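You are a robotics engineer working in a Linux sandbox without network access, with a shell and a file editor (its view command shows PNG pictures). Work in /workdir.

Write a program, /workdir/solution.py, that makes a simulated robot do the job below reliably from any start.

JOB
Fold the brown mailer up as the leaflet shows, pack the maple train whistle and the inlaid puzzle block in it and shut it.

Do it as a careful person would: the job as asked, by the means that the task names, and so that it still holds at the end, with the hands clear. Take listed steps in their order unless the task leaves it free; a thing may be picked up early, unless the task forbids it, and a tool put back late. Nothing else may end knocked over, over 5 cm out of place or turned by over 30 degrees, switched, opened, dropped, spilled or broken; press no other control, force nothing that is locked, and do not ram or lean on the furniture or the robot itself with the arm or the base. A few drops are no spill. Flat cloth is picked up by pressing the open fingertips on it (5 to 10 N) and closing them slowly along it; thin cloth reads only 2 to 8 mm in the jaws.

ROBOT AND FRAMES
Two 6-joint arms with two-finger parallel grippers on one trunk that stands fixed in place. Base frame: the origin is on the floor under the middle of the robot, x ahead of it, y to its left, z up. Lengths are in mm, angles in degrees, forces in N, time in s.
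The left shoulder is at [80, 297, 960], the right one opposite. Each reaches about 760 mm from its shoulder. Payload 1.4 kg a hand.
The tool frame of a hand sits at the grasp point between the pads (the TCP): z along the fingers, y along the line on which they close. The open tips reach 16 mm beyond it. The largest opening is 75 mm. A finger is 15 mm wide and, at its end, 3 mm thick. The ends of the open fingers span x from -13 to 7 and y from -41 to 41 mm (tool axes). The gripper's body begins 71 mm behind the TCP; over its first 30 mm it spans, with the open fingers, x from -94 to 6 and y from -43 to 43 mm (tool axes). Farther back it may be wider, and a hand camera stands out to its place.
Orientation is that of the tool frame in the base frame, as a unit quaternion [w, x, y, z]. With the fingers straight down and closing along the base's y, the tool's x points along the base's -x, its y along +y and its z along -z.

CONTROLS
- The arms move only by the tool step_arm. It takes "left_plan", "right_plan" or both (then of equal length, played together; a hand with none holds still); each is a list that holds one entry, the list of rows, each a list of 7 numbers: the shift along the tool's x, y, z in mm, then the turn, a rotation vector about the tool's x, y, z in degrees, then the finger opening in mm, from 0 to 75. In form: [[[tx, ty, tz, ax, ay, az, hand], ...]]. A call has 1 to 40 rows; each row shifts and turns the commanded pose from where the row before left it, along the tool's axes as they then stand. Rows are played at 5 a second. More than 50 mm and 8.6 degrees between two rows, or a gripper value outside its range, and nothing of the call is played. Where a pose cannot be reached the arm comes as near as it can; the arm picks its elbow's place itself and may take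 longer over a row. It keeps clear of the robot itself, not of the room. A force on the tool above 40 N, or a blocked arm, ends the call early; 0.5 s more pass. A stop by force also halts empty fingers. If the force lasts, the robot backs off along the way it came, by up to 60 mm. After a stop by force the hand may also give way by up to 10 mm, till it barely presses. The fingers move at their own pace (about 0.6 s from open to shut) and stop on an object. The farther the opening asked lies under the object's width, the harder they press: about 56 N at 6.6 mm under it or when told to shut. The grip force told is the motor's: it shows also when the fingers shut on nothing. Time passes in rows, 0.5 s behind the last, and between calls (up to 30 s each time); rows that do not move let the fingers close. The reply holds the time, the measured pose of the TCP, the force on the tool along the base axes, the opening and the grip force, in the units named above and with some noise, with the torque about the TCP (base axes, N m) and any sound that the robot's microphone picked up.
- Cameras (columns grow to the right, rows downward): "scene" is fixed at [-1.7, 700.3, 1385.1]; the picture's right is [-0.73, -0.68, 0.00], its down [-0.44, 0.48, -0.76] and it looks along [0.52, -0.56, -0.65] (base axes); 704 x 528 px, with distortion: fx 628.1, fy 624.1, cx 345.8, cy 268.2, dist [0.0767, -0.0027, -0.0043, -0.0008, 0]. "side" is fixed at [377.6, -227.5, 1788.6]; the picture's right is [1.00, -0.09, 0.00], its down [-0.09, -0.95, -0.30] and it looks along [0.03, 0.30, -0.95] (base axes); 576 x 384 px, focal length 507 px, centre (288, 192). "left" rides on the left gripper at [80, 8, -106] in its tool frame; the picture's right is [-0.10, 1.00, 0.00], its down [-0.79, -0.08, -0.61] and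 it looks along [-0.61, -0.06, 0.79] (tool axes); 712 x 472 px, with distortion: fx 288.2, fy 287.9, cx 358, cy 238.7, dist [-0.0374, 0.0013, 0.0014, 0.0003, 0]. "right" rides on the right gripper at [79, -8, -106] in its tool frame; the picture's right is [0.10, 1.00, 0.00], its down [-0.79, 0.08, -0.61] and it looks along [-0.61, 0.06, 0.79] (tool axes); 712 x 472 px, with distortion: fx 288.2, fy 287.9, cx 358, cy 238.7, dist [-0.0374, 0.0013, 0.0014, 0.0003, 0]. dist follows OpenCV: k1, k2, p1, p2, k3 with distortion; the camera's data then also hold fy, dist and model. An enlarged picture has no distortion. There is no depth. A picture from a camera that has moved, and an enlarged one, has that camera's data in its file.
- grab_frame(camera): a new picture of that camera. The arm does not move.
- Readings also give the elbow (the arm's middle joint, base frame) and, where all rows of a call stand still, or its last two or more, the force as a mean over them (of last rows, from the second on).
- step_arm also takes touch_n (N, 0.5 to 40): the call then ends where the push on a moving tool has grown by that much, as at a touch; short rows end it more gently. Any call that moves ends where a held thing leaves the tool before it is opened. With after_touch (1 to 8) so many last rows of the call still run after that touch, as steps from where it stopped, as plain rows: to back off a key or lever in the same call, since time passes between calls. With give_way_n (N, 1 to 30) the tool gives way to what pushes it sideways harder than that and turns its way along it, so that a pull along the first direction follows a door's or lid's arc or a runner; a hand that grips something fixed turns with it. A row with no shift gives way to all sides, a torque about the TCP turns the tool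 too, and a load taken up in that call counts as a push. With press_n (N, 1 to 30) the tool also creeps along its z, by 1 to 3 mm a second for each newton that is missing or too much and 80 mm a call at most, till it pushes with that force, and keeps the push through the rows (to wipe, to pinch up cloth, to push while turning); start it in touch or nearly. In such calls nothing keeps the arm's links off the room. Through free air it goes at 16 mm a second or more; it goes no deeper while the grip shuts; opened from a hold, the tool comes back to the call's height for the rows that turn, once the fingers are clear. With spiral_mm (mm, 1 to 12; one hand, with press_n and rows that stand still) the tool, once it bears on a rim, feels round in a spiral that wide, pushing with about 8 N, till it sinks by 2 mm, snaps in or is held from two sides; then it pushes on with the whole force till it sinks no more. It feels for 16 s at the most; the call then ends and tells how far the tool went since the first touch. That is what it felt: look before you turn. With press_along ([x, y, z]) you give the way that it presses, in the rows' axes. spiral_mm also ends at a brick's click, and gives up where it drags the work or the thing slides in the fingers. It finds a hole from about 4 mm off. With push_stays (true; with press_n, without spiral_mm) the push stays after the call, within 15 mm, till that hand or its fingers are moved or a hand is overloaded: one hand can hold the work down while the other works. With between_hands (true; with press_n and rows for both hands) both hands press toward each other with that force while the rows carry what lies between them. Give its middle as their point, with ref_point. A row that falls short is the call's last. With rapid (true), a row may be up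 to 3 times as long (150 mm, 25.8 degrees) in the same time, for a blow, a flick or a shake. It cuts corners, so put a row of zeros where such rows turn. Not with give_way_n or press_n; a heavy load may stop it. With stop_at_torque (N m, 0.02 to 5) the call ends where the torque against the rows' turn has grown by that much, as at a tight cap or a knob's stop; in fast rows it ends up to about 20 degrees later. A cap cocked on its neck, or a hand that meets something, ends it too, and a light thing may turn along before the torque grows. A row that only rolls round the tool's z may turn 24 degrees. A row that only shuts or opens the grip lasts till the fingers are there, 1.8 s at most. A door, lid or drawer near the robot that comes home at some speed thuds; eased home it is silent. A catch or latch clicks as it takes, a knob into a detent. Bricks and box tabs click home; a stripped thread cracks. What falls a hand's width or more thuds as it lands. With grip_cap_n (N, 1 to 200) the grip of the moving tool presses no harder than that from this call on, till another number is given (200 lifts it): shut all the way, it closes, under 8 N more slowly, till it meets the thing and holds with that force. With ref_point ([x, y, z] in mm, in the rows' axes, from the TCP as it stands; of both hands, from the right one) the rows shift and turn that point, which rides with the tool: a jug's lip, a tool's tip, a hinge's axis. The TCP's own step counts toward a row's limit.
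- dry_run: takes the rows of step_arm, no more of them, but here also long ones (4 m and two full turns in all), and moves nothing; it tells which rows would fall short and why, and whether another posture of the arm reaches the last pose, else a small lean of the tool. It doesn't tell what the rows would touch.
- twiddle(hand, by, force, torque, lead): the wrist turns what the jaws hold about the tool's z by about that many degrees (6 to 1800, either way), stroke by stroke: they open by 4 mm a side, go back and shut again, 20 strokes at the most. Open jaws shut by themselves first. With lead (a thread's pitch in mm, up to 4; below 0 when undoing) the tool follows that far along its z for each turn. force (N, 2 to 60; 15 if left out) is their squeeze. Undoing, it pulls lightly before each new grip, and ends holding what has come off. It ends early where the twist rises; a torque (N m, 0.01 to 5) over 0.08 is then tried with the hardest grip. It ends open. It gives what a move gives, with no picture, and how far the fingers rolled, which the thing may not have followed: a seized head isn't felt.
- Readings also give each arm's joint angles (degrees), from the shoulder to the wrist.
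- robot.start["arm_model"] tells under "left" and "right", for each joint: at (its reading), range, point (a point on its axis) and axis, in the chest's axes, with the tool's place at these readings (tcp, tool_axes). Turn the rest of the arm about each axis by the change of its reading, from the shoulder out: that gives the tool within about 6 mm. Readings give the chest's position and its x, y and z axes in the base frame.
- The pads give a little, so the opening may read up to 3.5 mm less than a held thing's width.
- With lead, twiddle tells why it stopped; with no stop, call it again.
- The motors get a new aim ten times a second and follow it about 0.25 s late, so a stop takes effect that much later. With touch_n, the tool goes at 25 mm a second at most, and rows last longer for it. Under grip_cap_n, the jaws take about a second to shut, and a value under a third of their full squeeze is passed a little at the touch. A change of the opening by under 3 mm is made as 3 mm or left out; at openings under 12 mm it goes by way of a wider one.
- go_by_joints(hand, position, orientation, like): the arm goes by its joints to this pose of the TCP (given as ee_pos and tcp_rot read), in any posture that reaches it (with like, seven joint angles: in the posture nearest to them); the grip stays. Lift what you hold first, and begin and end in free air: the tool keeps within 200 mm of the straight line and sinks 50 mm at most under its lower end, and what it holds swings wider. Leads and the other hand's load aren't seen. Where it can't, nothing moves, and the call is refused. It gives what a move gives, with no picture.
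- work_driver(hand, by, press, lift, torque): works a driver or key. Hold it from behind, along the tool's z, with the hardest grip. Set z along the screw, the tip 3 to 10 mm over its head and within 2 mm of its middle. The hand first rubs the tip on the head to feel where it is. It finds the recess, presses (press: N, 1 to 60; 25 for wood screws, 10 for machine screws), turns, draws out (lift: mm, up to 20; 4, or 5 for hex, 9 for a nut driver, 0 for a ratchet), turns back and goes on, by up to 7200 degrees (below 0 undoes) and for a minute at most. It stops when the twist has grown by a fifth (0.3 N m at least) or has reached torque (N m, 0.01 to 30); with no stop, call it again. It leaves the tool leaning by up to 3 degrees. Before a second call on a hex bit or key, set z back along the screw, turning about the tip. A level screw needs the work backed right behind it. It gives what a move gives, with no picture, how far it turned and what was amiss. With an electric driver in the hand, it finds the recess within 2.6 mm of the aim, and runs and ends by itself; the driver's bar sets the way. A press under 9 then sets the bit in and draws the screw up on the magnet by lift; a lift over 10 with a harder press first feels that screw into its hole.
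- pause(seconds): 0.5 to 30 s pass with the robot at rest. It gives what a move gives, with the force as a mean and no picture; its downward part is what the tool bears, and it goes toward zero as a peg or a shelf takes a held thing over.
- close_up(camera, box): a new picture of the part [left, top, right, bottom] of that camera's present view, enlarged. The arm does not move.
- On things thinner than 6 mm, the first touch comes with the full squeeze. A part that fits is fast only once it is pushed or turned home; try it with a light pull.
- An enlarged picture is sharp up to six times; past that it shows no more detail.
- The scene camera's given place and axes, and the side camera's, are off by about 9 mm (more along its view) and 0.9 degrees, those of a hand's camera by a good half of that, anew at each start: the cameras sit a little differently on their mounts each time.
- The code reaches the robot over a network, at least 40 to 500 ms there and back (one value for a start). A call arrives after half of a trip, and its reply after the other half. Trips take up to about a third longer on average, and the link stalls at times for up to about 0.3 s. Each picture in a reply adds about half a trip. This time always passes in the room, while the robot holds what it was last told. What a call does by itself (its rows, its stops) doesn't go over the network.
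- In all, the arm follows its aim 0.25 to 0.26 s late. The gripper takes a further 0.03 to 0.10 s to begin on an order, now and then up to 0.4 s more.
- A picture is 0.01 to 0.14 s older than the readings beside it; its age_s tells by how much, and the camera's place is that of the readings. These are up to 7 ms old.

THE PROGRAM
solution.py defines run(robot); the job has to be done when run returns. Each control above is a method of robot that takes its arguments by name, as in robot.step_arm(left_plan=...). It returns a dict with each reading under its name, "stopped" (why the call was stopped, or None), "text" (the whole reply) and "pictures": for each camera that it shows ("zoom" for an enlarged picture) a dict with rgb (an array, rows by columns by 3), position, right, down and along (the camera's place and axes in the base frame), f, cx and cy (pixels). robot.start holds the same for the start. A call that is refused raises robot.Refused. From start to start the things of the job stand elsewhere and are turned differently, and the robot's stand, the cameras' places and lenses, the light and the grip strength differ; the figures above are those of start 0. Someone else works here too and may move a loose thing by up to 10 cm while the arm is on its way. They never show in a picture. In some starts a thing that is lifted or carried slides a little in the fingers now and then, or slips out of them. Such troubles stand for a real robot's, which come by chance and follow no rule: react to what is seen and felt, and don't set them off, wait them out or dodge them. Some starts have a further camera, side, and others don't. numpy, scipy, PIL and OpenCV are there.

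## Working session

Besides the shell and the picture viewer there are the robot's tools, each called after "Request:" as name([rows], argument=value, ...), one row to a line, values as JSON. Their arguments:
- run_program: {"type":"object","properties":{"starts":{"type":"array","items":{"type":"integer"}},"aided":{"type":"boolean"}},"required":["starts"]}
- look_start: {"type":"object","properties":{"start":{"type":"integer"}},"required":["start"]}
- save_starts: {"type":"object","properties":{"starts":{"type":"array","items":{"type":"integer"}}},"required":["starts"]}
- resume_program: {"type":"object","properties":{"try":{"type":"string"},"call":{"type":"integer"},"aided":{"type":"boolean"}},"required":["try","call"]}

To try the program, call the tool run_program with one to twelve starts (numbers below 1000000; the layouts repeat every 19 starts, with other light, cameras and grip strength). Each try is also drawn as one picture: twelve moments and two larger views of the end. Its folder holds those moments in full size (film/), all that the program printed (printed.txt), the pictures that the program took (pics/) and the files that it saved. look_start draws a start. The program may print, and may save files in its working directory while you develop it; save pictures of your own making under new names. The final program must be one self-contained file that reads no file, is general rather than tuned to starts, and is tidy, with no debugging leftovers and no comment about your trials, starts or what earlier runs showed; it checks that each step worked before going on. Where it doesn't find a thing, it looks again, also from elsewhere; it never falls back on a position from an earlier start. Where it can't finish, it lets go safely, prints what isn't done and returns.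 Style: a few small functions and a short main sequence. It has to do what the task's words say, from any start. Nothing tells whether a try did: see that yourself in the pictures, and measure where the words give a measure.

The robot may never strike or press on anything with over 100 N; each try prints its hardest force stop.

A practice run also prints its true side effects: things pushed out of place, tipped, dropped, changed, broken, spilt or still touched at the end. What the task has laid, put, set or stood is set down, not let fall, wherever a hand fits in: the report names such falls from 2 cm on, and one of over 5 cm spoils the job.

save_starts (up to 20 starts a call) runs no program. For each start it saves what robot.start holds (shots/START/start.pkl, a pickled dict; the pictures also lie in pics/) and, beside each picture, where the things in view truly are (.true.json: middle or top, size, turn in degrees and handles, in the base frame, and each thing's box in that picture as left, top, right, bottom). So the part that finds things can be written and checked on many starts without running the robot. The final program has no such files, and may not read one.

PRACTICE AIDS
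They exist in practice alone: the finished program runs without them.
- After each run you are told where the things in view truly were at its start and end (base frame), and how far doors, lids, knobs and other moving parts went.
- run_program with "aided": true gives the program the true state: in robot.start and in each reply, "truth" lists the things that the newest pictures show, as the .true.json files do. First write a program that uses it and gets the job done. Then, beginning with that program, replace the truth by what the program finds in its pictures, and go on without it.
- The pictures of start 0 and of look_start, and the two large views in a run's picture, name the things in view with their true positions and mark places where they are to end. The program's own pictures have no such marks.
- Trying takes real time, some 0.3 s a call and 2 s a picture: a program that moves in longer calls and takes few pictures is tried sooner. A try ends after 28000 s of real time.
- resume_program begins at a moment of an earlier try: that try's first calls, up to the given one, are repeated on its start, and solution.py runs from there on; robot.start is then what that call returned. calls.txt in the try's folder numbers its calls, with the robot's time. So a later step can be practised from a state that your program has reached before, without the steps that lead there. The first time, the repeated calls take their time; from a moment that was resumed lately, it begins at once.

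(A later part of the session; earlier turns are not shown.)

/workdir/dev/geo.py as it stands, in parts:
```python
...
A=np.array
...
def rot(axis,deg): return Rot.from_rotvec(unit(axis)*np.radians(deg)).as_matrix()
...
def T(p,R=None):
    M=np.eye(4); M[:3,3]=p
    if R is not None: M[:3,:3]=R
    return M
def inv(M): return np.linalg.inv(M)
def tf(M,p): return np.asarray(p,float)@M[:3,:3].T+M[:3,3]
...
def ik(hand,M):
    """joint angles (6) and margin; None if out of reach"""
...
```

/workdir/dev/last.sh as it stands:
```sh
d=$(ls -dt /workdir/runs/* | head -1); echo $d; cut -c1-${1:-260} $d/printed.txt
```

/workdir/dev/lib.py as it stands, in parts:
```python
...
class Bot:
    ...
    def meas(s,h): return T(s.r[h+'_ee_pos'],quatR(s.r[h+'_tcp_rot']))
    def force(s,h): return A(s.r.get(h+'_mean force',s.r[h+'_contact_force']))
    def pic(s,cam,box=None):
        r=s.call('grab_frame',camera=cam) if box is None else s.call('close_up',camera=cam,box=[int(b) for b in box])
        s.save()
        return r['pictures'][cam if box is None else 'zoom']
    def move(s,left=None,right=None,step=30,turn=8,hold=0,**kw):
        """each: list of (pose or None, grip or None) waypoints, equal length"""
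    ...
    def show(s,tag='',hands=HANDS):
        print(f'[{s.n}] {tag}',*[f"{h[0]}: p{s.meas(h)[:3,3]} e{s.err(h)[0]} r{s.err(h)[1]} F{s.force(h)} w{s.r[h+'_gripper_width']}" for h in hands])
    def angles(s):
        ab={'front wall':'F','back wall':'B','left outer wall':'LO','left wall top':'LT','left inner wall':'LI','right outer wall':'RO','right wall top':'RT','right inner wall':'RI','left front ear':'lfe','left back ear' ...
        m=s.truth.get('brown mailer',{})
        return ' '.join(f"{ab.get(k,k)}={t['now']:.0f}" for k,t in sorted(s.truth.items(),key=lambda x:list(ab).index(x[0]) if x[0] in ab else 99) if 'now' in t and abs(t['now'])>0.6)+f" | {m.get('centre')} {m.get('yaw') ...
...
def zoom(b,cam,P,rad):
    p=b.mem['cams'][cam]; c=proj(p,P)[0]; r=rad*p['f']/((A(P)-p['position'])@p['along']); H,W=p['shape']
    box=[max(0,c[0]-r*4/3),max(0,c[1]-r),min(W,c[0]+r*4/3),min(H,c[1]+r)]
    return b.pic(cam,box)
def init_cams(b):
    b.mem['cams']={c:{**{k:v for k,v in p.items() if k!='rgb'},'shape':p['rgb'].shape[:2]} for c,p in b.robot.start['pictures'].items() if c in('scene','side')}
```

View /workdir/my/m.png

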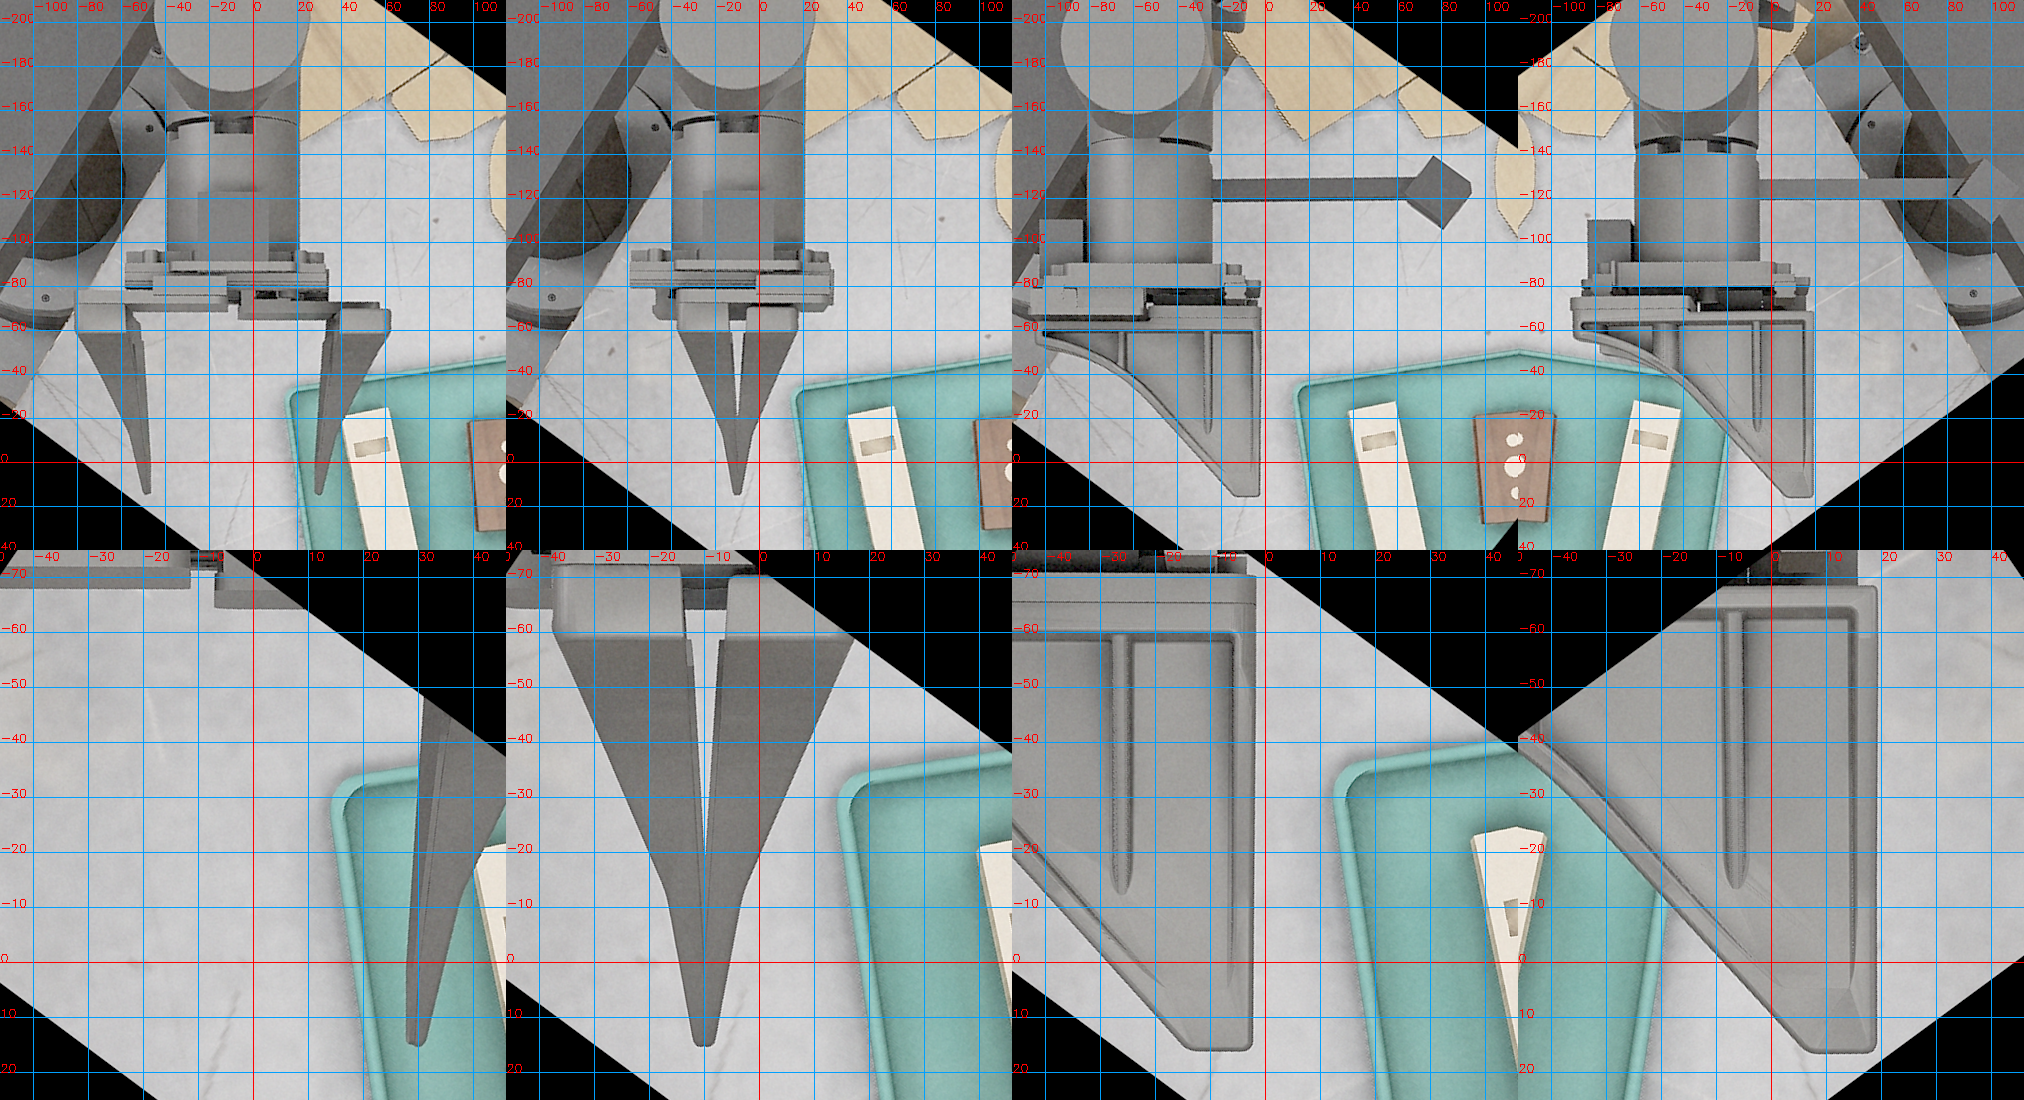

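```bash
cd /workdir; cat >> dev/lib.py << 'EOF'
def boxframe(b):
    m=b.truth['brown mailer']; c=A(m['centre'],float); c[2]=740
    return T(c,rot([0,0,1],m['yaw']+90))
def tip(P,R,off=(2,0,16)):
    """TCP pose that puts the tool point `off` at P"""
    return T(A(P,float)-R@A(off,float),R)
def dirv(az,pitch): return A([np.cos(np.radians(az))*np.cos(np.radians(pitch)),np.sin(np.radians(az))*np.cos(np.radians(pitch)),-np.sin(np.radians(pitch))])
def ori(az,pitch,roll=0):
    """fingers point toward azimuth az, pitch below level; roll 0: camera below/behind"""
    return rot([0,0,1],az)@rot([0,1,0],pitch-90)@np.diag([-1.,1,-1])@rot([0,0,1],roll)
EOF
cat > /workdir/solution.py << 'EOF'
import sys; sys.path.insert(0,'/workdir/dev')
from lib import *
def run(robot):
    b=Bot(robot); init_cams(b); B=boxframe(b)
    Ro=ori(-90,55,0)
    b.move(left=(B@tip([0,245,120],Ro),0))
    Rr=ori(55,70,0)
    b.move(right=[(B@tip([0,-60,150],Rr),0),B@tip([0,-40,20],Rr)],hold=2); b.show('above')
    for z in (10,5,0,-5,-10,-15):
        b.move(right=B@tip([0,-40,z],Rr),hold=3); b.show(z,['right'])
    for z in (20,10,5,0,-4):
        b.move(left=B@tip([0,240,z],Ro),hold=3); b.show(z,['left'])
    zoom(b,'scene',tf(B,[0,200,0]),80); b.pic('side')
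    for y in (230,225,220,215,210):
        b.move(left=B@tip([0,y,-3],Ro),hold=3); b.show(y,['left']); print(b.angles())
    zoom(b,'scene',tf(B,[0,200,0]),80); b.pic('side')
    for z in (2,7,12,20):
        b.move(left=B@tip([0,210,z],Ro),hold=3); b.show(z,['left']); print(b.angles())
    zoom(b,'scene',tf(B,[0,200,0]),80); b.pic('side'); print(b.angles())
EOF
python3 - << 'EOF'
import sys; sys.path.insert(0,'/workdir/dev')
from lib import *
B=T([356,51,740],rot([0,0,1],-6))
print(ori(0,90),ori(0,0))
for p in (25,35,45,55,70):
  for r in (-90,0,90): print(p,r,ik('left',B@tip([0,230,0],ori(-90,p,r))))
print(ik('right',B@tip([0,-40,0],ori(55,70,0))))
EOF
```

```text
[[-1.  0.  0.]
 [ 0.  1.  0.]
 [ 0.  0. -1.]] [[-0.  0.  1.]
 [ 0.  1.  0.]
 [-1.  0. -0.]]
25 -90 [-20.   72.3  73.7  77.2  35.4 -49.1]
25 0 [ -20.4   57.5   95.1   71.1   35.7 -139.6]
25 90 [-27.   62.6 100.4  66.5  40.6 123. ]
35 -90 [-17.9  62.6  84.5  63.   41.5 -37.7]
35 0 [ -17.    48.3  104.    57.    41.1 -126.6]
35 90 [-24.7  52.9 109.3  53.9  45.2 134.1]
45 -90 [-15.2  54.7  92.6  52.5  48.8 -28.8]
45 0 [ -12.9   40.9  110.9   46.1   48.  -115.8]
45 90 [-21.4  44.3 116.9  43.4  51.1 143.8]
55 -90 [-11.8  48.4  98.9  44.8  56.9 -21.4]
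55 0 [  -8.1   35.4  116.1   38.2   56.2 -107. ]
55 90 [-17.2  37.  123.2  35.2  58.2 152.3]
70 -90 [ -5.7  41.6 105.2  37.4  70.4 -12.4]
70 0 [  0.2  30.6 120.7  30.8  70.1 -96.1]
70 90 [ -9.4  28.7 130.   26.8  70.7 163.6]
[ 46.7  40.4 104.1  15.5  89.2  -2.1]
```

Request:
run_program(starts=[11], aided=true)

```text
start 11: the program ran to its end; ended at 41 s after 28 calls; force stops 0; side effects: toy mailer is still touched; picture: runs/007_start11/film.png
truly, at the start (base frame, mm): brown mailer middle [356.0, 51.0, 741.0], turned -96.0 degrees; maple train whistle middle [396.0, -294.0, 752.0], turned -162.0 degrees; brown mailer inside top [360.0, 51.0, 743.0], turned -96.0 degrees; inlaid puzzle block middle [418.0, -378.0, 752.0], turned -169.0 degrees; brown mailer front wall middle [268.0, 61.0, 741.0], turned to 0.0 degrees (shut 90.0, open 0.0); brown mailer right front ear middle [256.0, -60.0, 741.0], turned to -0.0 degrees (shut 90.0, open 0.0); brown mailer right outer wall middle [342.0, -76.0, 741.0], turned to -0.0 degrees (shut 90.0, open 0.0); brown mailer left front ear middle [282.0, 181.0, 741.0], turned to -0.0 degrees (shut 90.0, open 0.0); brown mailer right wall top middle [339.0, -109.0, 741.0], turned to 0.0 degrees (shut 90.0, open 0.0); brown mailer left outer wall middle [370.0, 178.0, 741.0], turned to -0.0 degrees (shut 90.0, open 0.0); brown mailer back wall middle [444.0, 41.0, 741.0], turned to -0.0 degrees (shut 90.0, open 0.0); brown mailer right inner wall middle [335.0, -141.0, 741.0], turned to 0.0 degrees (shut 90.0, open 0.0); brown mailer right back ear middle [430.0, -79.0, 741.0], turned to 0.0 degrees (shut 90.0, open 0.0); brown mailer left wall top middle [373.0, 211.0, 741.0], turned to 0.0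 degrees (shut 90.0, open 0.0); order tray middle [407.0, -337.0, 746.0], turned -165.0 degrees; brown mailer left back ear middle [456.0, 162.0, 741.0], turned to 0.0 degrees (shut 90.0, open 0.0)
truly, at the end (base frame, mm): brown mailer middle [356.0, 51.0, 741.0], turned -96.0 degrees; maple train whistle middle [396.0, -294.0, 752.0], turned -162.0 degrees; brown mailer inside top [360.0, 51.0, 743.0], turned -96.0 degrees; inlaid puzzle block middle [418.0, -378.0, 752.0], turned -169.0 degrees; brown mailer left inner wall middle [377.0, 243.0, 742.0], turned to -0.0 degrees (shut 90.0, open 0.0); brown mailer left wall top middle [374.0, 211.0, 742.0], turned to -0.0 degrees (shut 90.0, open 0.0); brown mailer right outer wall middle [342.0, -76.0, 741.0], turned to 0.0 degrees (shut 90.0, open 0.0); brown mailer left outer wall middle [370.0, 178.0, 742.0], turned to 0.0 degrees (shut 90.0, open 0.0); brown mailer back wall middle [444.0, 42.0, 741.0], turned to 0.0 degrees (shut 90.0, open 0.0); brown mailer front wall middle [268.0, 61.0, 742.0], turned to 0.1 degrees (shut 90.0, open 0.0); brown mailer right back ear middle [430.0, -79.0, 741.0], turned to 0.0 degrees (shut 90.0, open 0.0); brown mailer right wall top middle [339.0, -109.0, 742.0], turned to -0.0 degrees (shut 90.0, open 0.0); brown mailer right front ear middle [256.0, -60.0, 742.0], turned to 0.0 degrees (shut 90.0, open 0.0); brown mailer left front ear middle [283.0, 181.0, 742.0], turned to -0.0 degrees (shut 90.0, open 0.0); brown mailer left back ear middle [456.0, 162.0, 742.0], turned to 0.0 degrees (shut 90.0, open 0.0); brown mailer right inner wall middle [335.0, -141.0, 742.0], turned to -0.0 degrees (shut 90.0, open 0.0)
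truly, parts that move: brown mailer front wall turns from 90 (shut) to 0 (open) degrees: 0 at the start, 0 to 0.1 on the way, 0.1 at the end; brown mailer right front ear turns from 90 (shut) to 0 (open) degrees: -0 at the start, -0 to -0 on the way, 0 at the end; brown mailer right outer wall turns from 90 (shut) to 0 (open) degrees: -0 at the start, -0 to -0 on the way, 0 at the end; brown mailer left front ear turns from 90 (shut) to 0 (open) degrees: -0 at the start, -0 to -0 on the way, -0 at the end; brown mailer right wall top turns from 90 (shut) to 0 (open) degrees: 0 at the start, 0 to 0 on the way, -0 at the end; brown mailer left outer wall turns from 90 (shut) to 0 (open) degrees: -0 at the start, -0 to -0 on the way, 0 at the end; brown mailer back wall turns from 90 (shut) to 0 (open) degrees: -0 at the start, -0 to -0 on the way, 0 at the end; brown mailer right inner wall turns from 90 (shut) to 0 (open) degrees: 0 at the start, 0 to 0 on the way, -0 at the end
[2] above l: p[381.4 304.  876.2] e[-1.   1.8  1.9] r[ 0.6 -0.2  0.2] F[-1.9 -0.8  0.1] w0.0 r: p[352.6   8.8 779.2] e[3.1 0.3 3.5] r[ 0.7 -0.5  0.3] F[ 0.2 -0.5  1. ] w0.0
[3] 10 r: p[351.8   9.5 769.5] e[2.3 1.  3.8] r[ 0.7 -0.5  0.4] F[ 0.2 -0.2  1.1] w0.0
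[4] 5 r: p[351.8   9.5 764.8] e[2.3 1.  4.1] r[ 0.6 -0.4  0.4] F[ 0.3 -0.2  1.2] w0.0
[5] 0 r: p[352.1  10.  761.5] e[2.6 1.5 5.8] r[ 0.7 -0.5  0.4] F[ 0.2 -0.8  1.9] w0.0
[6] -5 r: p[352.1  10.  761.1] e[ 2.6  1.5 10.4] r[ 0.7 -0.5  0.4] F[-0.8 -1.7  5.2] w0.0
[7] -10 r: p[352.1   9.8 760.6] e[ 2.6  1.3 14.9] r[ 0.6 -0.4  0.4] F[-1.7 -2.3  7.8] w0.0
[8] -15 r: p[352.2   9.6 760.3] e[ 2.7  1.1 19.6] r[ 0.6 -0.4  0.3] F[-2.  -2.3 10.7] w0.0
[9] 20 l: p[385.2 302.  778.8] e[3.3 4.8 4.5] r[ 0.7 -0.8 -0.1] F[-0.4  0.6  1. ] w0.0
[10] 10 l: p[384.  301.4 767.8] e[2.1 4.2 3.5] r[ 0.5 -0.6 -0. ] F[-0.5  0.5  1.1] w0.0
[11] 5 l: p[384.4 301.  763.7] e[2.5 3.8 4.4] r[ 0.5 -0.7  0. ] F[-0.2  0.1  0.8] w0.0
[12] 0 l: p[383.7 300.6 758.5] e[1.8 3.4 4.2] r[ 0.5 -0.6 -0. ] F[-0.1 -0.1  1.6] w0.0
[13] -4 l: p[384.2 301.  755.4] e[2.3 3.8 5.1] r[ 0.5 -0.6 -0. ] F[-0.7  0.4  3.5] w0.0
[16] 230 l: p[384.9 299.2 755.5] e[ 4.1 12.   4.2] r[ 1.1 -0.4  1.2] F[1.3 5.1 4.6] w0.0
 | [356.0, 51.0, 741.0] -96.0 t0
[17] 225 l: p[385.5 295.4 755.4] e[ 5.2 13.1  4.1] r[ 1.7 -0.5  1. ] F[1.6 5.2 4.1] w0.0
 | [356.0, 51.0, 741.0] -96.0 t0
[18] 220 l: p[386.1 291.1 755.7] e[ 6.3 13.8  4.4] r[ 2.1 -0.9  0.9] F[1.8 5.1 3.7] w0.0
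 | [356.0, 51.0, 741.0] -96.0 t0
[19] 215 l: p[386.2 286.7 755.5] e[ 6.9 14.4  4.2] r[ 2.1 -1.1  0.9] F[1.2 5.1 3.8] w0.0
 | [356.0, 51.0, 741.0] -96.0 t0
[20] 210 l: p[387.  283.4 755.5] e[ 8.3 16.1  4.2] r[ 2.5 -1.2  1.2] F[1.7 6.2 5.6] w0.0
 | [356.0, 51.0, 741.0] -96.0 t0
[23] 2 l: p[385.3 276.9 756.2] e[ 6.6  9.6 -0.1] r[ 2.  -1.1  0.4] F[2.4 2.1 0.4] w0.0
 | [356.0, 51.0, 741.0] -96.0 t0
[24] 7 l: p[384.1 275.4 757.6] e[ 5.4  8.1 -3.7] r[ 1.7 -0.7  0.2] F[ 2.2  2.  -1. ] w0.0
 | [356.0, 51.0, 741.0] -96.0 t0
[25] 12 l: p[378.9 271.  762.4] e[ 0.2  3.7 -3.9] r[0.8 0.2 0.1] F[ 1.8  1.2 -1.8] w0.0
 | [356.0, 51.0, 741.0] -96.0 t0
[26] 20 l: p[376.5 270.4 769.4] e[-2.2  3.1 -4.9] r[0.8 0.6 0.1] F[ 0.6  0.9 -1.3] w0.0
 | [356.0, 51.0, 741.0] -96.0 t0
 | [356.0, 51.0, 741.0] -96.0 t0
```

```bash
cd /workdir; dev/last.sh | head -12; dev/mont.py -g 'pics/*zoom.png' -c 3 -w 640
```

```text
/workdir/runs/007_start11
[2] above l: p[381.4 304.  876.2] e[-1.   1.8  1.9] r[ 0.6 -0.2  0.2] F[-1.9 -0.8  0.1] w0.0 r: p[352.6   8.8 779.2] e[3.1 0.3 3.5] r[ 0.7 -0.5  0.3] F[ 0.2 -0.5  1. ] w0.0
[3] 10 r: p[351.8   9.5 769.5] e[2.3 1.  3.8] r[ 0.7 -0.5  0.4] F[ 0.2 -0.2  1.1] w0.0
[4] 5 r: p[351.8   9.5 764.8] e[2.3 1.  4.1] r[ 0.6 -0.4  0.4] F[ 0.3 -0.2  1.2] w0.0
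[5] 0 r: p[352.1  10.  761.5] e[2.6 1.5 5.8] r[ 0.7 -0.5  0.4] F[ 0.2 -0.8  1.9] w0.0
[6] -5 r: p[352.1  10.  761.1] e[ 2.6  1.5 10.4] r[ 0.7 -0.5  0.4] F[-0.8 -1.7  5.2] w0.0
[7] -10 r: p[352.1   9.8 760.6] e[ 2.6  1.3 14.9] r[ 0.6 -0.4  0.4] F[-1.7 -2.3  7.8] w0.0
[8] -15 r: p[352.2   9.6 760.3] e[ 2.7  1.1 19.6] r[ 0.6 -0.4  0.3] F[-2.  -2.3 10.7] w0.0
[9] 20 l: p[385.2 302.  778.8] e[3.3 4.8 4.5] r[ 0.7 -0.8 -0.1] F[-0.4  0.6  1. ] w0.0
[10] 10 l: p[384.  301.4 767.8] e[2.1 4.2 3.5] r[ 0.5 -0.6 -0. ] F[-0.5  0.5  1.1] w0.0
[11] 5 l: p[384.4 301.  763.7] e[2.5 3.8 4.4] r[ 0.5 -0.7  0. ] F[-0.2  0.1  0.8] w0.0
[12] 0 l: p[383.7 300.6 758.5] e[1.8 3.4 4.2] r[ 0.5 -0.6 -0. ] F[-0.1 -0.1  1.6] w0.0
/workdir/runs/007_start11 3
```

View /workdir/my/m.png

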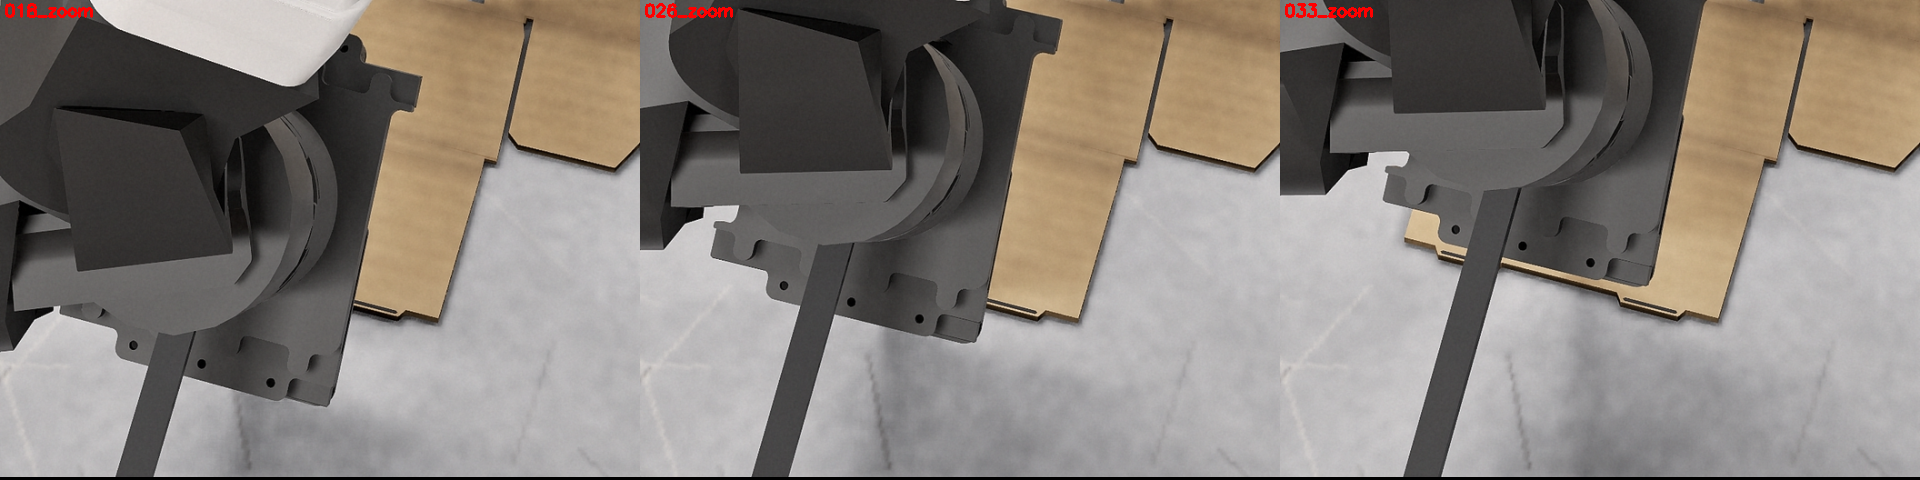

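```bash
cd /workdir; cat > /workdir/solution.py << 'EOF'
import sys; sys.path.insert(0,'/workdir/dev')
from lib import *
def run(robot):
    b=Bot(robot,('007_start11',20)); B=boxframe(b)
    Ro=ori(-90,55,0)
    b.move(right=B@tip([0,-40,-25],ori(55,70,0)),hold=2)
    b.pic('left',[200,130,520,330])
    for y in (205,200,195,190):
        b.move(left=B@tip([0,y,-2],Ro),hold=3); b.show(y,['left']); print(b.angles())
    b.pic('left',[200,130,520,330])
    for z in (3,8,13,20):
        b.move(left=B@tip([0,190,z],Ro),hold=3); b.show(z,['left']); print(b.angles())
        b.pic('left',[200,130,520,330]); print(b.angles())
EOF
```

```text
(no output)
```

Request:
resume_program(try="007_start11", call=20, aided=true)

```text
start 11: the program ran to its end; ended at 50 s after 15 calls; force stops 0; side effects: toy mailer is still touched; picture: runs/008_start11/film.png
truly, at the start (base frame, mm): brown mailer middle [356.0, 51.0, 741.0], turned -96.0 degrees; maple train whistle middle [396.0, -294.0, 752.0], turned -162.0 degrees; brown mailer inside top [360.0, 51.0, 743.0], turned -96.0 degrees; inlaid puzzle block middle [418.0, -378.0, 752.0], turned -169.0 degrees; brown mailer front wall middle [268.0, 61.0, 741.0], turned to 0.0 degrees (shut 90.0, open 0.0); brown mailer right front ear middle [256.0, -60.0, 741.0], turned to -0.0 degrees (shut 90.0, open 0.0); brown mailer right outer wall middle [342.0, -76.0, 741.0], turned to -0.0 degrees (shut 90.0, open 0.0); brown mailer left front ear middle [282.0, 181.0, 741.0], turned to -0.0 degrees (shut 90.0, open 0.0); brown mailer right wall top middle [339.0, -109.0, 741.0], turned to 0.0 degrees (shut 90.0, open 0.0); brown mailer left outer wall middle [370.0, 178.0, 741.0], turned to -0.0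 degrees (shut 90.0, open 0.0); brown mailer back wall middle [444.0, 41.0, 741.0], turned to -0.0 degrees (shut 90.0, open 0.0); brown mailer right inner wall middle [335.0, -141.0, 741.0], turned to 0.0 degrees (shut 90.0, open 0.0); brown mailer right back ear middle [430.0, -79.0, 741.0], turned to 0.0 degrees (shut 90.0, open 0.0); brown mailer left wall top middle [373.0, 211.0, 741.0], turned to 0.0 degrees (shut 90.0, open 0.0); order tray middle [407.0, -337.0, 746.0], turned -165.0 degrees; brown mailer left back ear middle [456.0, 162.0, 741.0], turned to 0.0 degrees (shut 90.0, open 0.0)
truly, at the end (base frame, mm): brown mailer middle [356.0, 51.0, 741.0], turned -96.0 degrees; maple train whistle middle [396.0, -294.0, 752.0], turned -162.0 degrees; brown mailer inside top [360.0, 51.0, 743.0], turned -96.0 degrees; inlaid puzzle block middle [418.0, -378.0, 752.0], turned -169.0 degrees; brown mailer left inner wall middle [377.0, 243.0, 742.0], turned to 0.0 degrees (shut 90.0, open 0.0); brown mailer left wall top middle [374.0, 211.0, 742.0], turned to -0.0 degrees (shut 90.0, open 0.0); brown mailer left outer wall middle [370.0, 179.0, 741.0], turned to 0.0 degrees (shut 90.0, open 0.0); brown mailer right outer wall middle [343.0, -76.0, 741.0], turned to 0.0 degrees (shut 90.0, open 0.0); brown mailer back wall middle [444.0, 42.0, 741.0], turned to 0.0 degrees (shut 90.0, open 0.0); brown mailer front wall middle [269.0, 61.0, 741.0], turned to 0.0 degrees (shut 90.0, open 0.0); brown mailer right back ear middle [430.0, -78.0, 742.0], turned to 0.0 degrees (shut 90.0, open 0.0); brown mailer right wall top middle [339.0, -109.0, 742.0], turned to -0.0 degrees (shut 90.0, open 0.0); brown mailer right front ear middle [257.0, -60.0, 742.0],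 turned to 0.0 degrees (shut 90.0, open 0.0); brown mailer left front ear middle [283.0, 181.0, 742.0], turned to 0.0 degrees (shut 90.0, open 0.0); brown mailer left back ear middle [456.0, 162.0, 742.0], turned to 0.0 degrees (shut 90.0, open 0.0); brown mailer right inner wall middle [336.0, -141.0, 742.0], turned to -0.0 degrees (shut 90.0, open 0.0)
truly, parts that move: brown mailer front wall turns from 90 (shut) to 0 (open) degrees: 0 at the start, 0 to 0 on the way, 0 at the end; brown mailer right front ear turns from 90 (shut) to 0 (open) degrees: -0 at the start, -0 to -0 on the way, 0 at the end; brown mailer right outer wall turns from 90 (shut) to 0 (open) degrees: -0 at the start, -0 to -0 on the way, 0 at the end; brown mailer left front ear turns from 90 (shut) to 0 (open) degrees: -0 at the start, -0 to -0 on the way, 0 at the end; brown mailer right wall top turns from 90 (shut) to 0 (open) degrees: 0 at the start, 0 to 0 on the way, -0 at the end; brown mailer left outer wall turns from 90 (shut) to 0 (open) degrees: -0 at the start, -0 to -0 on the way, 0 at the end; brown mailer back wall turns from 90 (shut) to 0 (open) degrees: -0 at the start, -0 to -0 on the way, 0 at the end; brown mailer right inner wall turns from 90 (shut) to 0 (open) degrees: 0 at the start, 0 to 0 on the way, -0 at the end
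[23] 205 l: p[386.  276.8 755.7] e[ 7.8 14.4  3.4] r[ 2.3 -1.2  1.1] F[1.7 5.9 4. ] w0.0
 | [356.0, 51.0, 741.0] -96.0 t0
[24] 200 l: p[386.2 276.  755.9] e[ 8.5 18.6  3.6] r[ 2.9 -1.3  1.4] F[0.7 7.7 5.6] w0.0
 | [356.0, 51.0, 741.0] -96.0 t0
[25] 195 l: p[386.6 275.5 755.9] e[ 9.4 23.1  3.6] r[ 3.8 -1.2  1.6] F[0.9 8.5 6.6] w0.0
 | [356.0, 51.0, 741.0] -96.0 t0
[26] 190 l: p[386.6 274.8 756.2] e[10.  27.3  3.9] r[ 5.  -1.3  2. ] F[1.  9.4 6.4] w0.0
 | [356.0, 51.0, 741.0] -96.0 t0
[28] 3 l: p[386.1 274.9 756.6] e[ 9.5 27.4 -0.7] r[ 5.  -1.3  2. ] F[1.8 8.3 3. ] w0.0
 | [356.0, 51.0, 741.0] -96.0 t0
 | [356.0, 51.0, 741.0] -96.0 t0
[30] 8 l: p[381.9 251.3 762.5] e[5.3 3.8 0.2] r[ 1.  -0.8  0.2] F[ 1.8  1.8 -0.2] w0.0
 | [356.0, 51.0, 741.0] -96.0 t0
 | [356.0, 51.0, 741.0] -96.0 t0
[32] 13 l: p[377.8 250.8 763.3] e[ 1.2  3.3 -4. ] r[0.8 0.2 0.1] F[ 2.2  0.8 -1.4] w0.0
 | [356.0, 51.0, 741.0] -96.0 t0
 | [356.0, 51.0, 741.0] -96.0 t0
[34] 20 l: p[375.9 250.6 770.3] e[-0.7  3.1 -4. ] r[0.8 0.4 0.1] F[ 0.7  0.4 -0.9] w0.0
 | [356.0, 51.0, 741.0] -96.0 t0
 | [356.0, 51.0, 741.0] -96.0 t0
```

```bash
cd /workdir; dev/mont.py -g 'pics/*zoom.png' -c 3 -w 600; ls runs runs/008*/pics; cat runs/008*/calls.txt | tail -22 | head -10
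```

```text
/workdir/runs/008_start11 6
runs:
002_start0
003_start0
004_start1
005_start0
006_start0
007_start11
008_start11

runs/008_start11/pics:
028_zoom.json
028_zoom.png
034_zoom.json
034_zoom.png
037_zoom.json
037_zoom.png
039_zoom.json
039_zoom.png
041_zoom.json
041_zoom.png
044_zoom.json
044_zoom.png
14 25.2 s close_up
15 25.6 s grab_frame
16 27.3 s step_arm
17 28.9 s step_arm
18 30.4 s step_arm
19 32.0 s step_arm
20 33.5 s step_arm
21 34.9 s step_arm
22 35.1 s close_up
23 36.8 s step_arm
```

View /workdir/my/m.png

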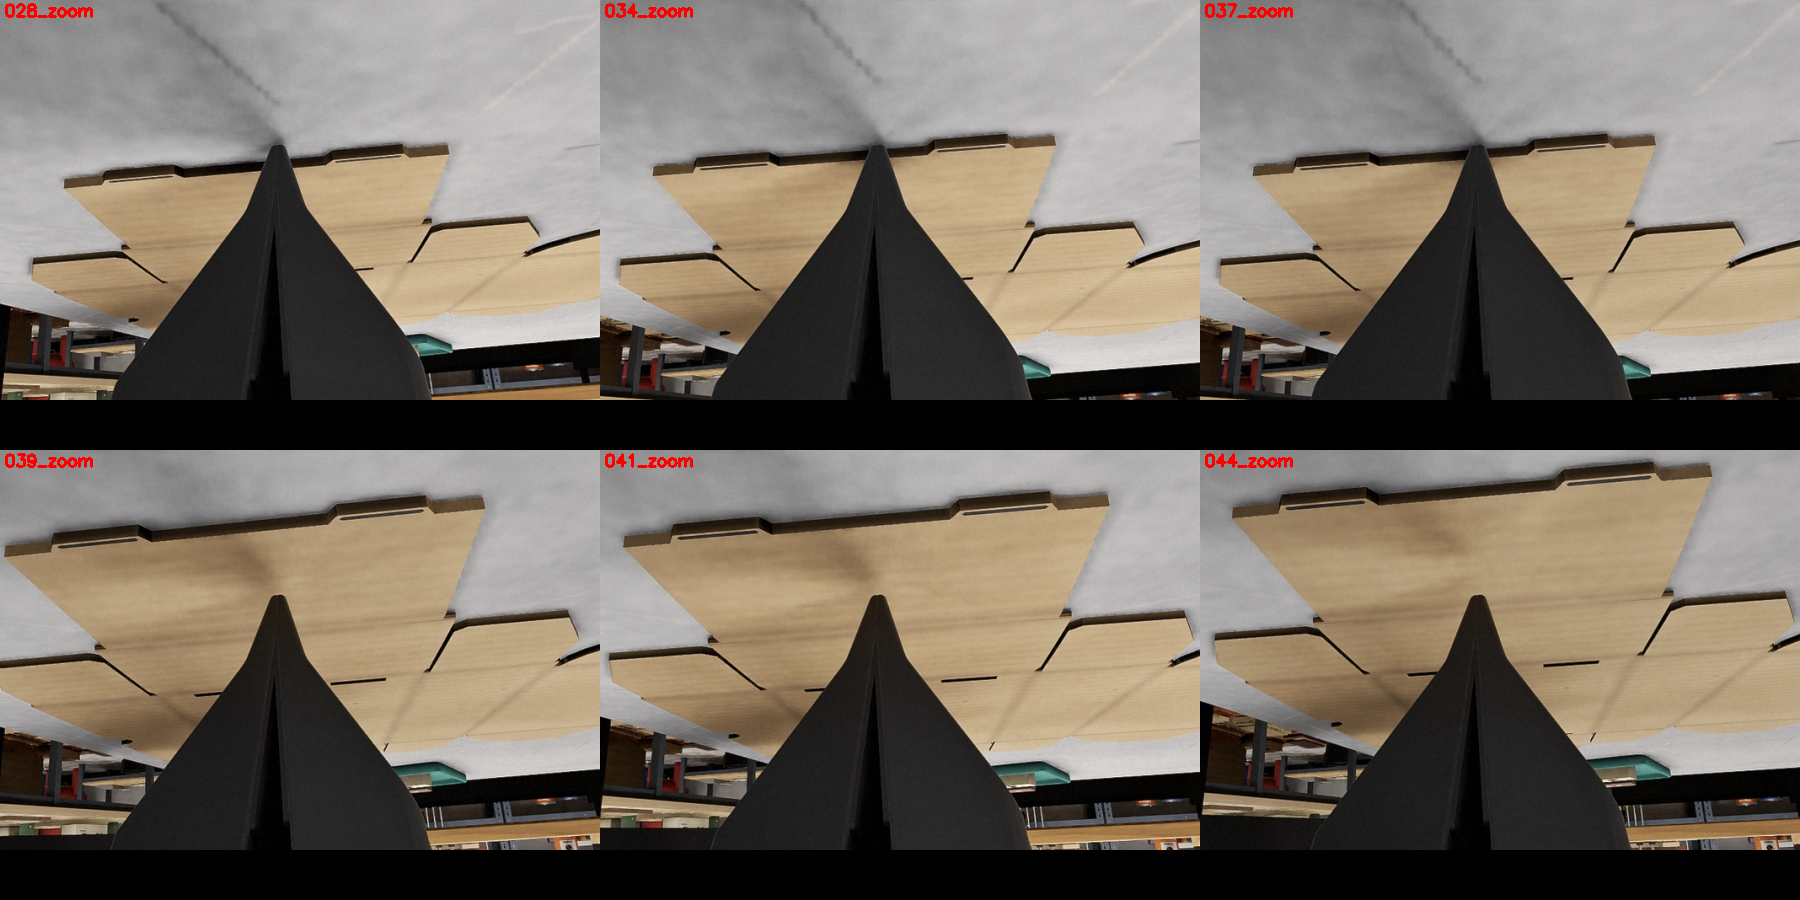

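```bash
cd /workdir; cat >> dev/lib.py << 'EOF'
def servo(b,n=3,tol=1.5,**tg):
    for i in range(n):
        w={}
        for h,M in tg.items():
            m=b.meas(h); e=M[:3,3]-m[:3,3]; Re=M[:3,:3]@m[:3,:3].T
            if np.linalg.norm(e)>tol or Rot.from_matrix(Re).magnitude()>0.02: w[h]=T(b.cmd[h][:3,3]+e,Re@b.cmd[h][:3,:3])
        if not w: break
        b.move(**w,hold=1)
def shifted(M,d): return T(M[:3,3]+d,M[:3,:3])
def lower(R,g):
    """tool point at the tip of the lower finger"""
    return A([2,-np.sign(R[2,1])*(g/2+1),16])
EOF
cat > /workdir/solution.py << 'EOF'
import sys; sys.path.insert(0,'/workdir/dev')
from lib import *
def run(robot):
    b=Bot(robot,('008_start11',21)); 
    b.move(left=shifted(b.cmd['left'],[0,30,60]))
    for pitch in (70,55,40,25):
        B=boxframe(b); Ro=ori(-90,pitch,-90); off=lower(Ro,40)
        P=lambda y,z: B@tip([0,y,z],Ro,off)
        def st(tag): print(b.n,tag,tf(inv(B)@b.meas('left'),off),b.force('left'),b.angles())
        b.move(left=[(P(240,50),40),P(232,10)],hold=1)
        b.move(left=P(232,-6),hold=2); st(f'{pitch} down')
        b.move(left=P(205,-6),hold=2,step=5); st('in')
        b.pic('left',[170,100,550,350])
        b.move(left=P(195,-4),hold=2,step=5); st('in')
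        for z in (4,10,20):
            b.move(left=P(195,z),hold=2,step=3); st(z)
        b.pic('left',[170,100,550,350])
        b.move(left=[P(250,25)],hold=2); st('out')
EOF
```

```text
(no output)
```

Request:
resume_program(try="008_start11", call=21, aided=true)

```text
start 11: the program ran to its end; ended at 98 s after 41 calls; force stops 0; side effects: toy mailer is still touched; picture: runs/009_start11/film.png
truly, at the start (base frame, mm): brown mailer middle [356.0, 51.0, 741.0], turned -96.0 degrees; maple train whistle middle [396.0, -294.0, 752.0], turned -162.0 degrees; brown mailer inside top [360.0, 51.0, 743.0], turned -96.0 degrees; inlaid puzzle block middle [418.0, -378.0, 752.0], turned -169.0 degrees; brown mailer front wall middle [268.0, 61.0, 741.0], turned to 0.0 degrees (shut 90.0, open 0.0); brown mailer right front ear middle [256.0, -60.0, 741.0], turned to -0.0 degrees (shut 90.0, open 0.0); brown mailer right outer wall middle [342.0, -76.0, 741.0], turned to -0.0 degrees (shut 90.0, open 0.0); brown mailer left front ear middle [282.0, 181.0, 741.0], turned to -0.0 degrees (shut 90.0, open 0.0); brown mailer right wall top middle [339.0, -109.0, 741.0], turned to 0.0 degrees (shut 90.0, open 0.0); brown mailer left outer wall middle [370.0, 178.0, 741.0], turned to -0.0 degrees (shut 90.0, open 0.0); brown mailer back wall middle [444.0, 41.0, 741.0], turned to -0.0 degrees (shut 90.0, open 0.0); brown mailer right inner wall middle [335.0, -141.0, 741.0], turned to 0.0 degrees (shut 90.0, open 0.0); brown mailer right back ear middle [430.0, -79.0, 741.0], turned to 0.0 degrees (shut 90.0, open 0.0); brown mailer left wall top middle [373.0, 211.0, 741.0], turned to 0.0 degrees (shut 90.0, open 0.0); order tray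 middle [407.0, -337.0, 746.0], turned -165.0 degrees; brown mailer left back ear middle [456.0, 162.0, 741.0], turned to 0.0 degrees (shut 90.0, open 0.0)
truly, at the end (base frame, mm): brown mailer middle [357.0, 51.0, 741.0], turned -96.0 degrees; maple train whistle middle [396.0, -294.0, 752.0], turned -162.0 degrees; brown mailer inside top [361.0, 51.0, 743.0], turned -96.0 degrees; inlaid puzzle block middle [418.0, -378.0, 752.0], turned -169.0 degrees; brown mailer left inner wall middle [378.0, 243.0, 744.0], turned to 1.3 degrees (shut 90.0, open 0.0); brown mailer right outer wall middle [343.0, -76.0, 741.0], turned to 0.0 degrees (shut 90.0, open 0.0); brown mailer back wall middle [445.0, 42.0, 741.0], turned to 0.0 degrees (shut 90.0, open 0.0); brown mailer front wall middle [269.0, 61.0, 742.0], turned to 0.0 degrees (shut 90.0, open 0.0); brown mailer left wall top middle [374.0, 211.0, 742.0], turned to 1.2 degrees (shut 90.0, open 0.0); brown mailer right back ear middle [431.0, -78.0, 742.0], turned to 0.0 degrees (shut 90.0, open 0.0); brown mailer right wall top middle [340.0, -108.0, 742.0], turned to -0.0 degrees (shut 90.0, open 0.0); brown mailer right front ear middle [257.0, -60.0, 742.0], turned to 0.0 degrees (shut 90.0, open 0.0); brown mailer left outer wall middle [371.0, 179.0, 742.0], turned to 0.7 degrees (shut 90.0, open 0.0); brown mailer right inner wall middle [336.0, -141.0, 742.0], turned to -0.0 degrees (shut 90.0, open 0.0); brown mailer left back ear middle [457.0, 163.0, 742.0], turned to 0.0 degrees (shut 90.0, open 0.0); brown mailer left front ear middle [283.0, 181.0, 742.0], turned to 0.0 degrees (shut 90.0, open 0.0)
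truly, parts that move: brown mailer front wall turns from 90 (shut) to 0 (open) degrees: 0 at the start, 0 to 0 on the way, 0 at the end; brown mailer right front ear turns from 90 (shut) to 0 (open) degrees: -0 at the start, -0 to -0 on the way, 0 at the end; brown mailer right outer wall turns from 90 (shut) to 0 (open) degrees: -0 at the start, -0 to -0 on the way, 0 at the end; brown mailer left front ear turns from 90 (shut) to 0 (open) degrees: -0 at the start, -0 to -0 on the way, 0 at the end; brown mailer right wall top turns from 90 (shut) to 0 (open) degrees: 0 at the start, 0 to 0 on the way, -0 at the end; brown mailer left outer wall turns from 90 (shut) to 0 (open) degrees: -0 at the start, -0 to 4.3 on the way, 0.7 at the end; brown mailer back wall turns from 90 (shut) to 0 (open) degrees: -0 at the start, -0 to -0 on the way, 0 at the end; brown mailer right inner wall turns from 90 (shut) to 0 (open) degrees: 0 at the start, 0 to 0 on the way, -0 at the end
24 70 down [  3.5 231.9  -1. ] [-0.7  0.5  3.3]  | [356.0, 51.0, 741.0] -96.0 t0
25 in [  4.6 225.2  -1. ] [2.9 5.3 4.8]  | [356.0, 51.0, 741.0] -96.0 t0
27 in [  5.5 219.3  -0.6] [2.4 6.4 4.7]  | [356.0, 51.0, 741.0] -96.0 t0
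28 4 [  4.7 219.    0.1] [ 3.2  5.9 -0.9]  | [356.0, 51.0, 741.0] -96.0 t0
29 10 [  4.5 219.2   4.4] [ 3.   5.8 -1.8] LO=2 | [356.0, 51.0, 741.0] -96.0 t0
30 20 [  4.4 218.3  13.4] [ 1.9  5.4 -1.3] LO=3 LT=3 LI=3 | [356.0, 51.0, 741.0] -96.0 t0
32 out [ -0.6 251.9  27.3] [-2.5 -0.3  0.6] LT=1 LI=1 | [356.0, 51.0, 741.0] -96.0 t0
34 55 down [  2.3 235.8  -1.1] [-0.2  1.2  3.2] LT=1 LI=1 | [356.0, 51.0, 741.0] -96.0 t0
35 in [  7.  220.4  -1. ] [2.1 5.9 4.7] LT=1 LI=1 | [356.0, 51.0, 741.0] -96.0 t0
37 in [  7.3 219.6  -1.1] [2.4 8.5 6.3] LT=1 LI=1 | [356.0, 52.0, 741.0] -96.0 t0
38 4 [  6.8 219.4  -0.3] [3.4 7.2 1.6] LT=1 LI=1 | [357.0, 52.0, 741.0] -96.0 t0
39 10 [  6.8 219.3   1.1] [ 3.5  6.4 -1.9] LT=1 LI=1 | [357.0, 52.0, 741.0] -96.0 t0
40 20 [  6.7 218.5  10.5] [ 3.   6.8 -1.5] LO=3 LT=3 LI=2 | [357.0, 52.0, 741.0] -96.0 t0
42 out [ -2.3 253.6  23.8] [-2.6 -0.9  1.1] LT=1 LI=1 | [357.0, 52.0, 741.0] -96.0 t0
44 40 down [ -1.9 235.3  -1.5] [-2.5  0.8  3.7] LT=1 LI=1 | [357.0, 52.0, 741.0] -96.0 t0
45 in [  3.8 217.8  -1.2] [2.5 6.2 3.7] LO=1 LT=1 LI=1 | [357.0, 52.0, 741.0] -96.0 t0
47 in [  4.  214.5  -0.9] [2.4 9.  3.8] LO=2 LT=1 LI=1 | [357.0, 52.0, 741.0] -96.0 t0
48 4 [  4.2 214.4  -0.2] [2.8 7.8 0.6] LO=2 LT=1 LI=1 | [357.0, 52.0, 741.0] -96.0 t0
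49 10 [  4.1 214.4   0.2] [ 2.4  6.6 -1.6] LO=2 LT=1 LI=1 | [357.0, 52.0, 741.0] -96.0 t0
50 20 [  3.8 213.7   9.8] [ 2.5  5.8 -1.2] LO=4 LT=4 LI=3 | [357.0, 52.0, 741.0] -96.0 t0
52 out [ -0.1 251.1  26.3] [-1.7 -1.1  0.7] LT=1 LI=1 | [357.0, 52.0, 741.0] -96.0 t0
54 25 down [ -1.7 234.1  -1.3] [-3.2 -0.5  2.2] LT=1 LI=1 | [357.0, 52.0, 741.0] -96.0 t0
55 in [  1.4 219.1  -1.6] [2.5 8.5 3.1] LT=1 LI=1 | [357.0, 52.0, 741.0] -96.0 t0
57 in [  1.7 217.9  -1.2] [ 2.5 12.3  3.5] LT=1 LI=1 | [357.0, 52.0, 741.0] -96.0 t0
58 4 [  2.  218.1  -0.8] [ 2.5 11.5  1.1] LT=1 LI=1 | [357.0, 52.0, 741.0] -96.0 t0
59 10 [  2.2 218.   -0.4] [ 2.8 10.7 -0.9] LT=1 LI=1 | [357.0, 51.0, 741.0] -96.0 t0
60 20 [  2.2 218.    5.2] [ 2.4  8.6 -1.5] LO=1 LT=2 LI=2 | [357.0, 51.0, 741.0] -96.0 t0
62 out [  0.9 251.9  26.6] [-2.6 -1.4  1.4] LO=1 LT=1 LI=1 | [357.0, 51.0, 741.0] -96.0 t0
```

```bash
cd /workdir; dev/mont.py -g 'pics/*zoom.png' -c 4 -w 480
```

```text
/workdir/runs/009_start11 8
```

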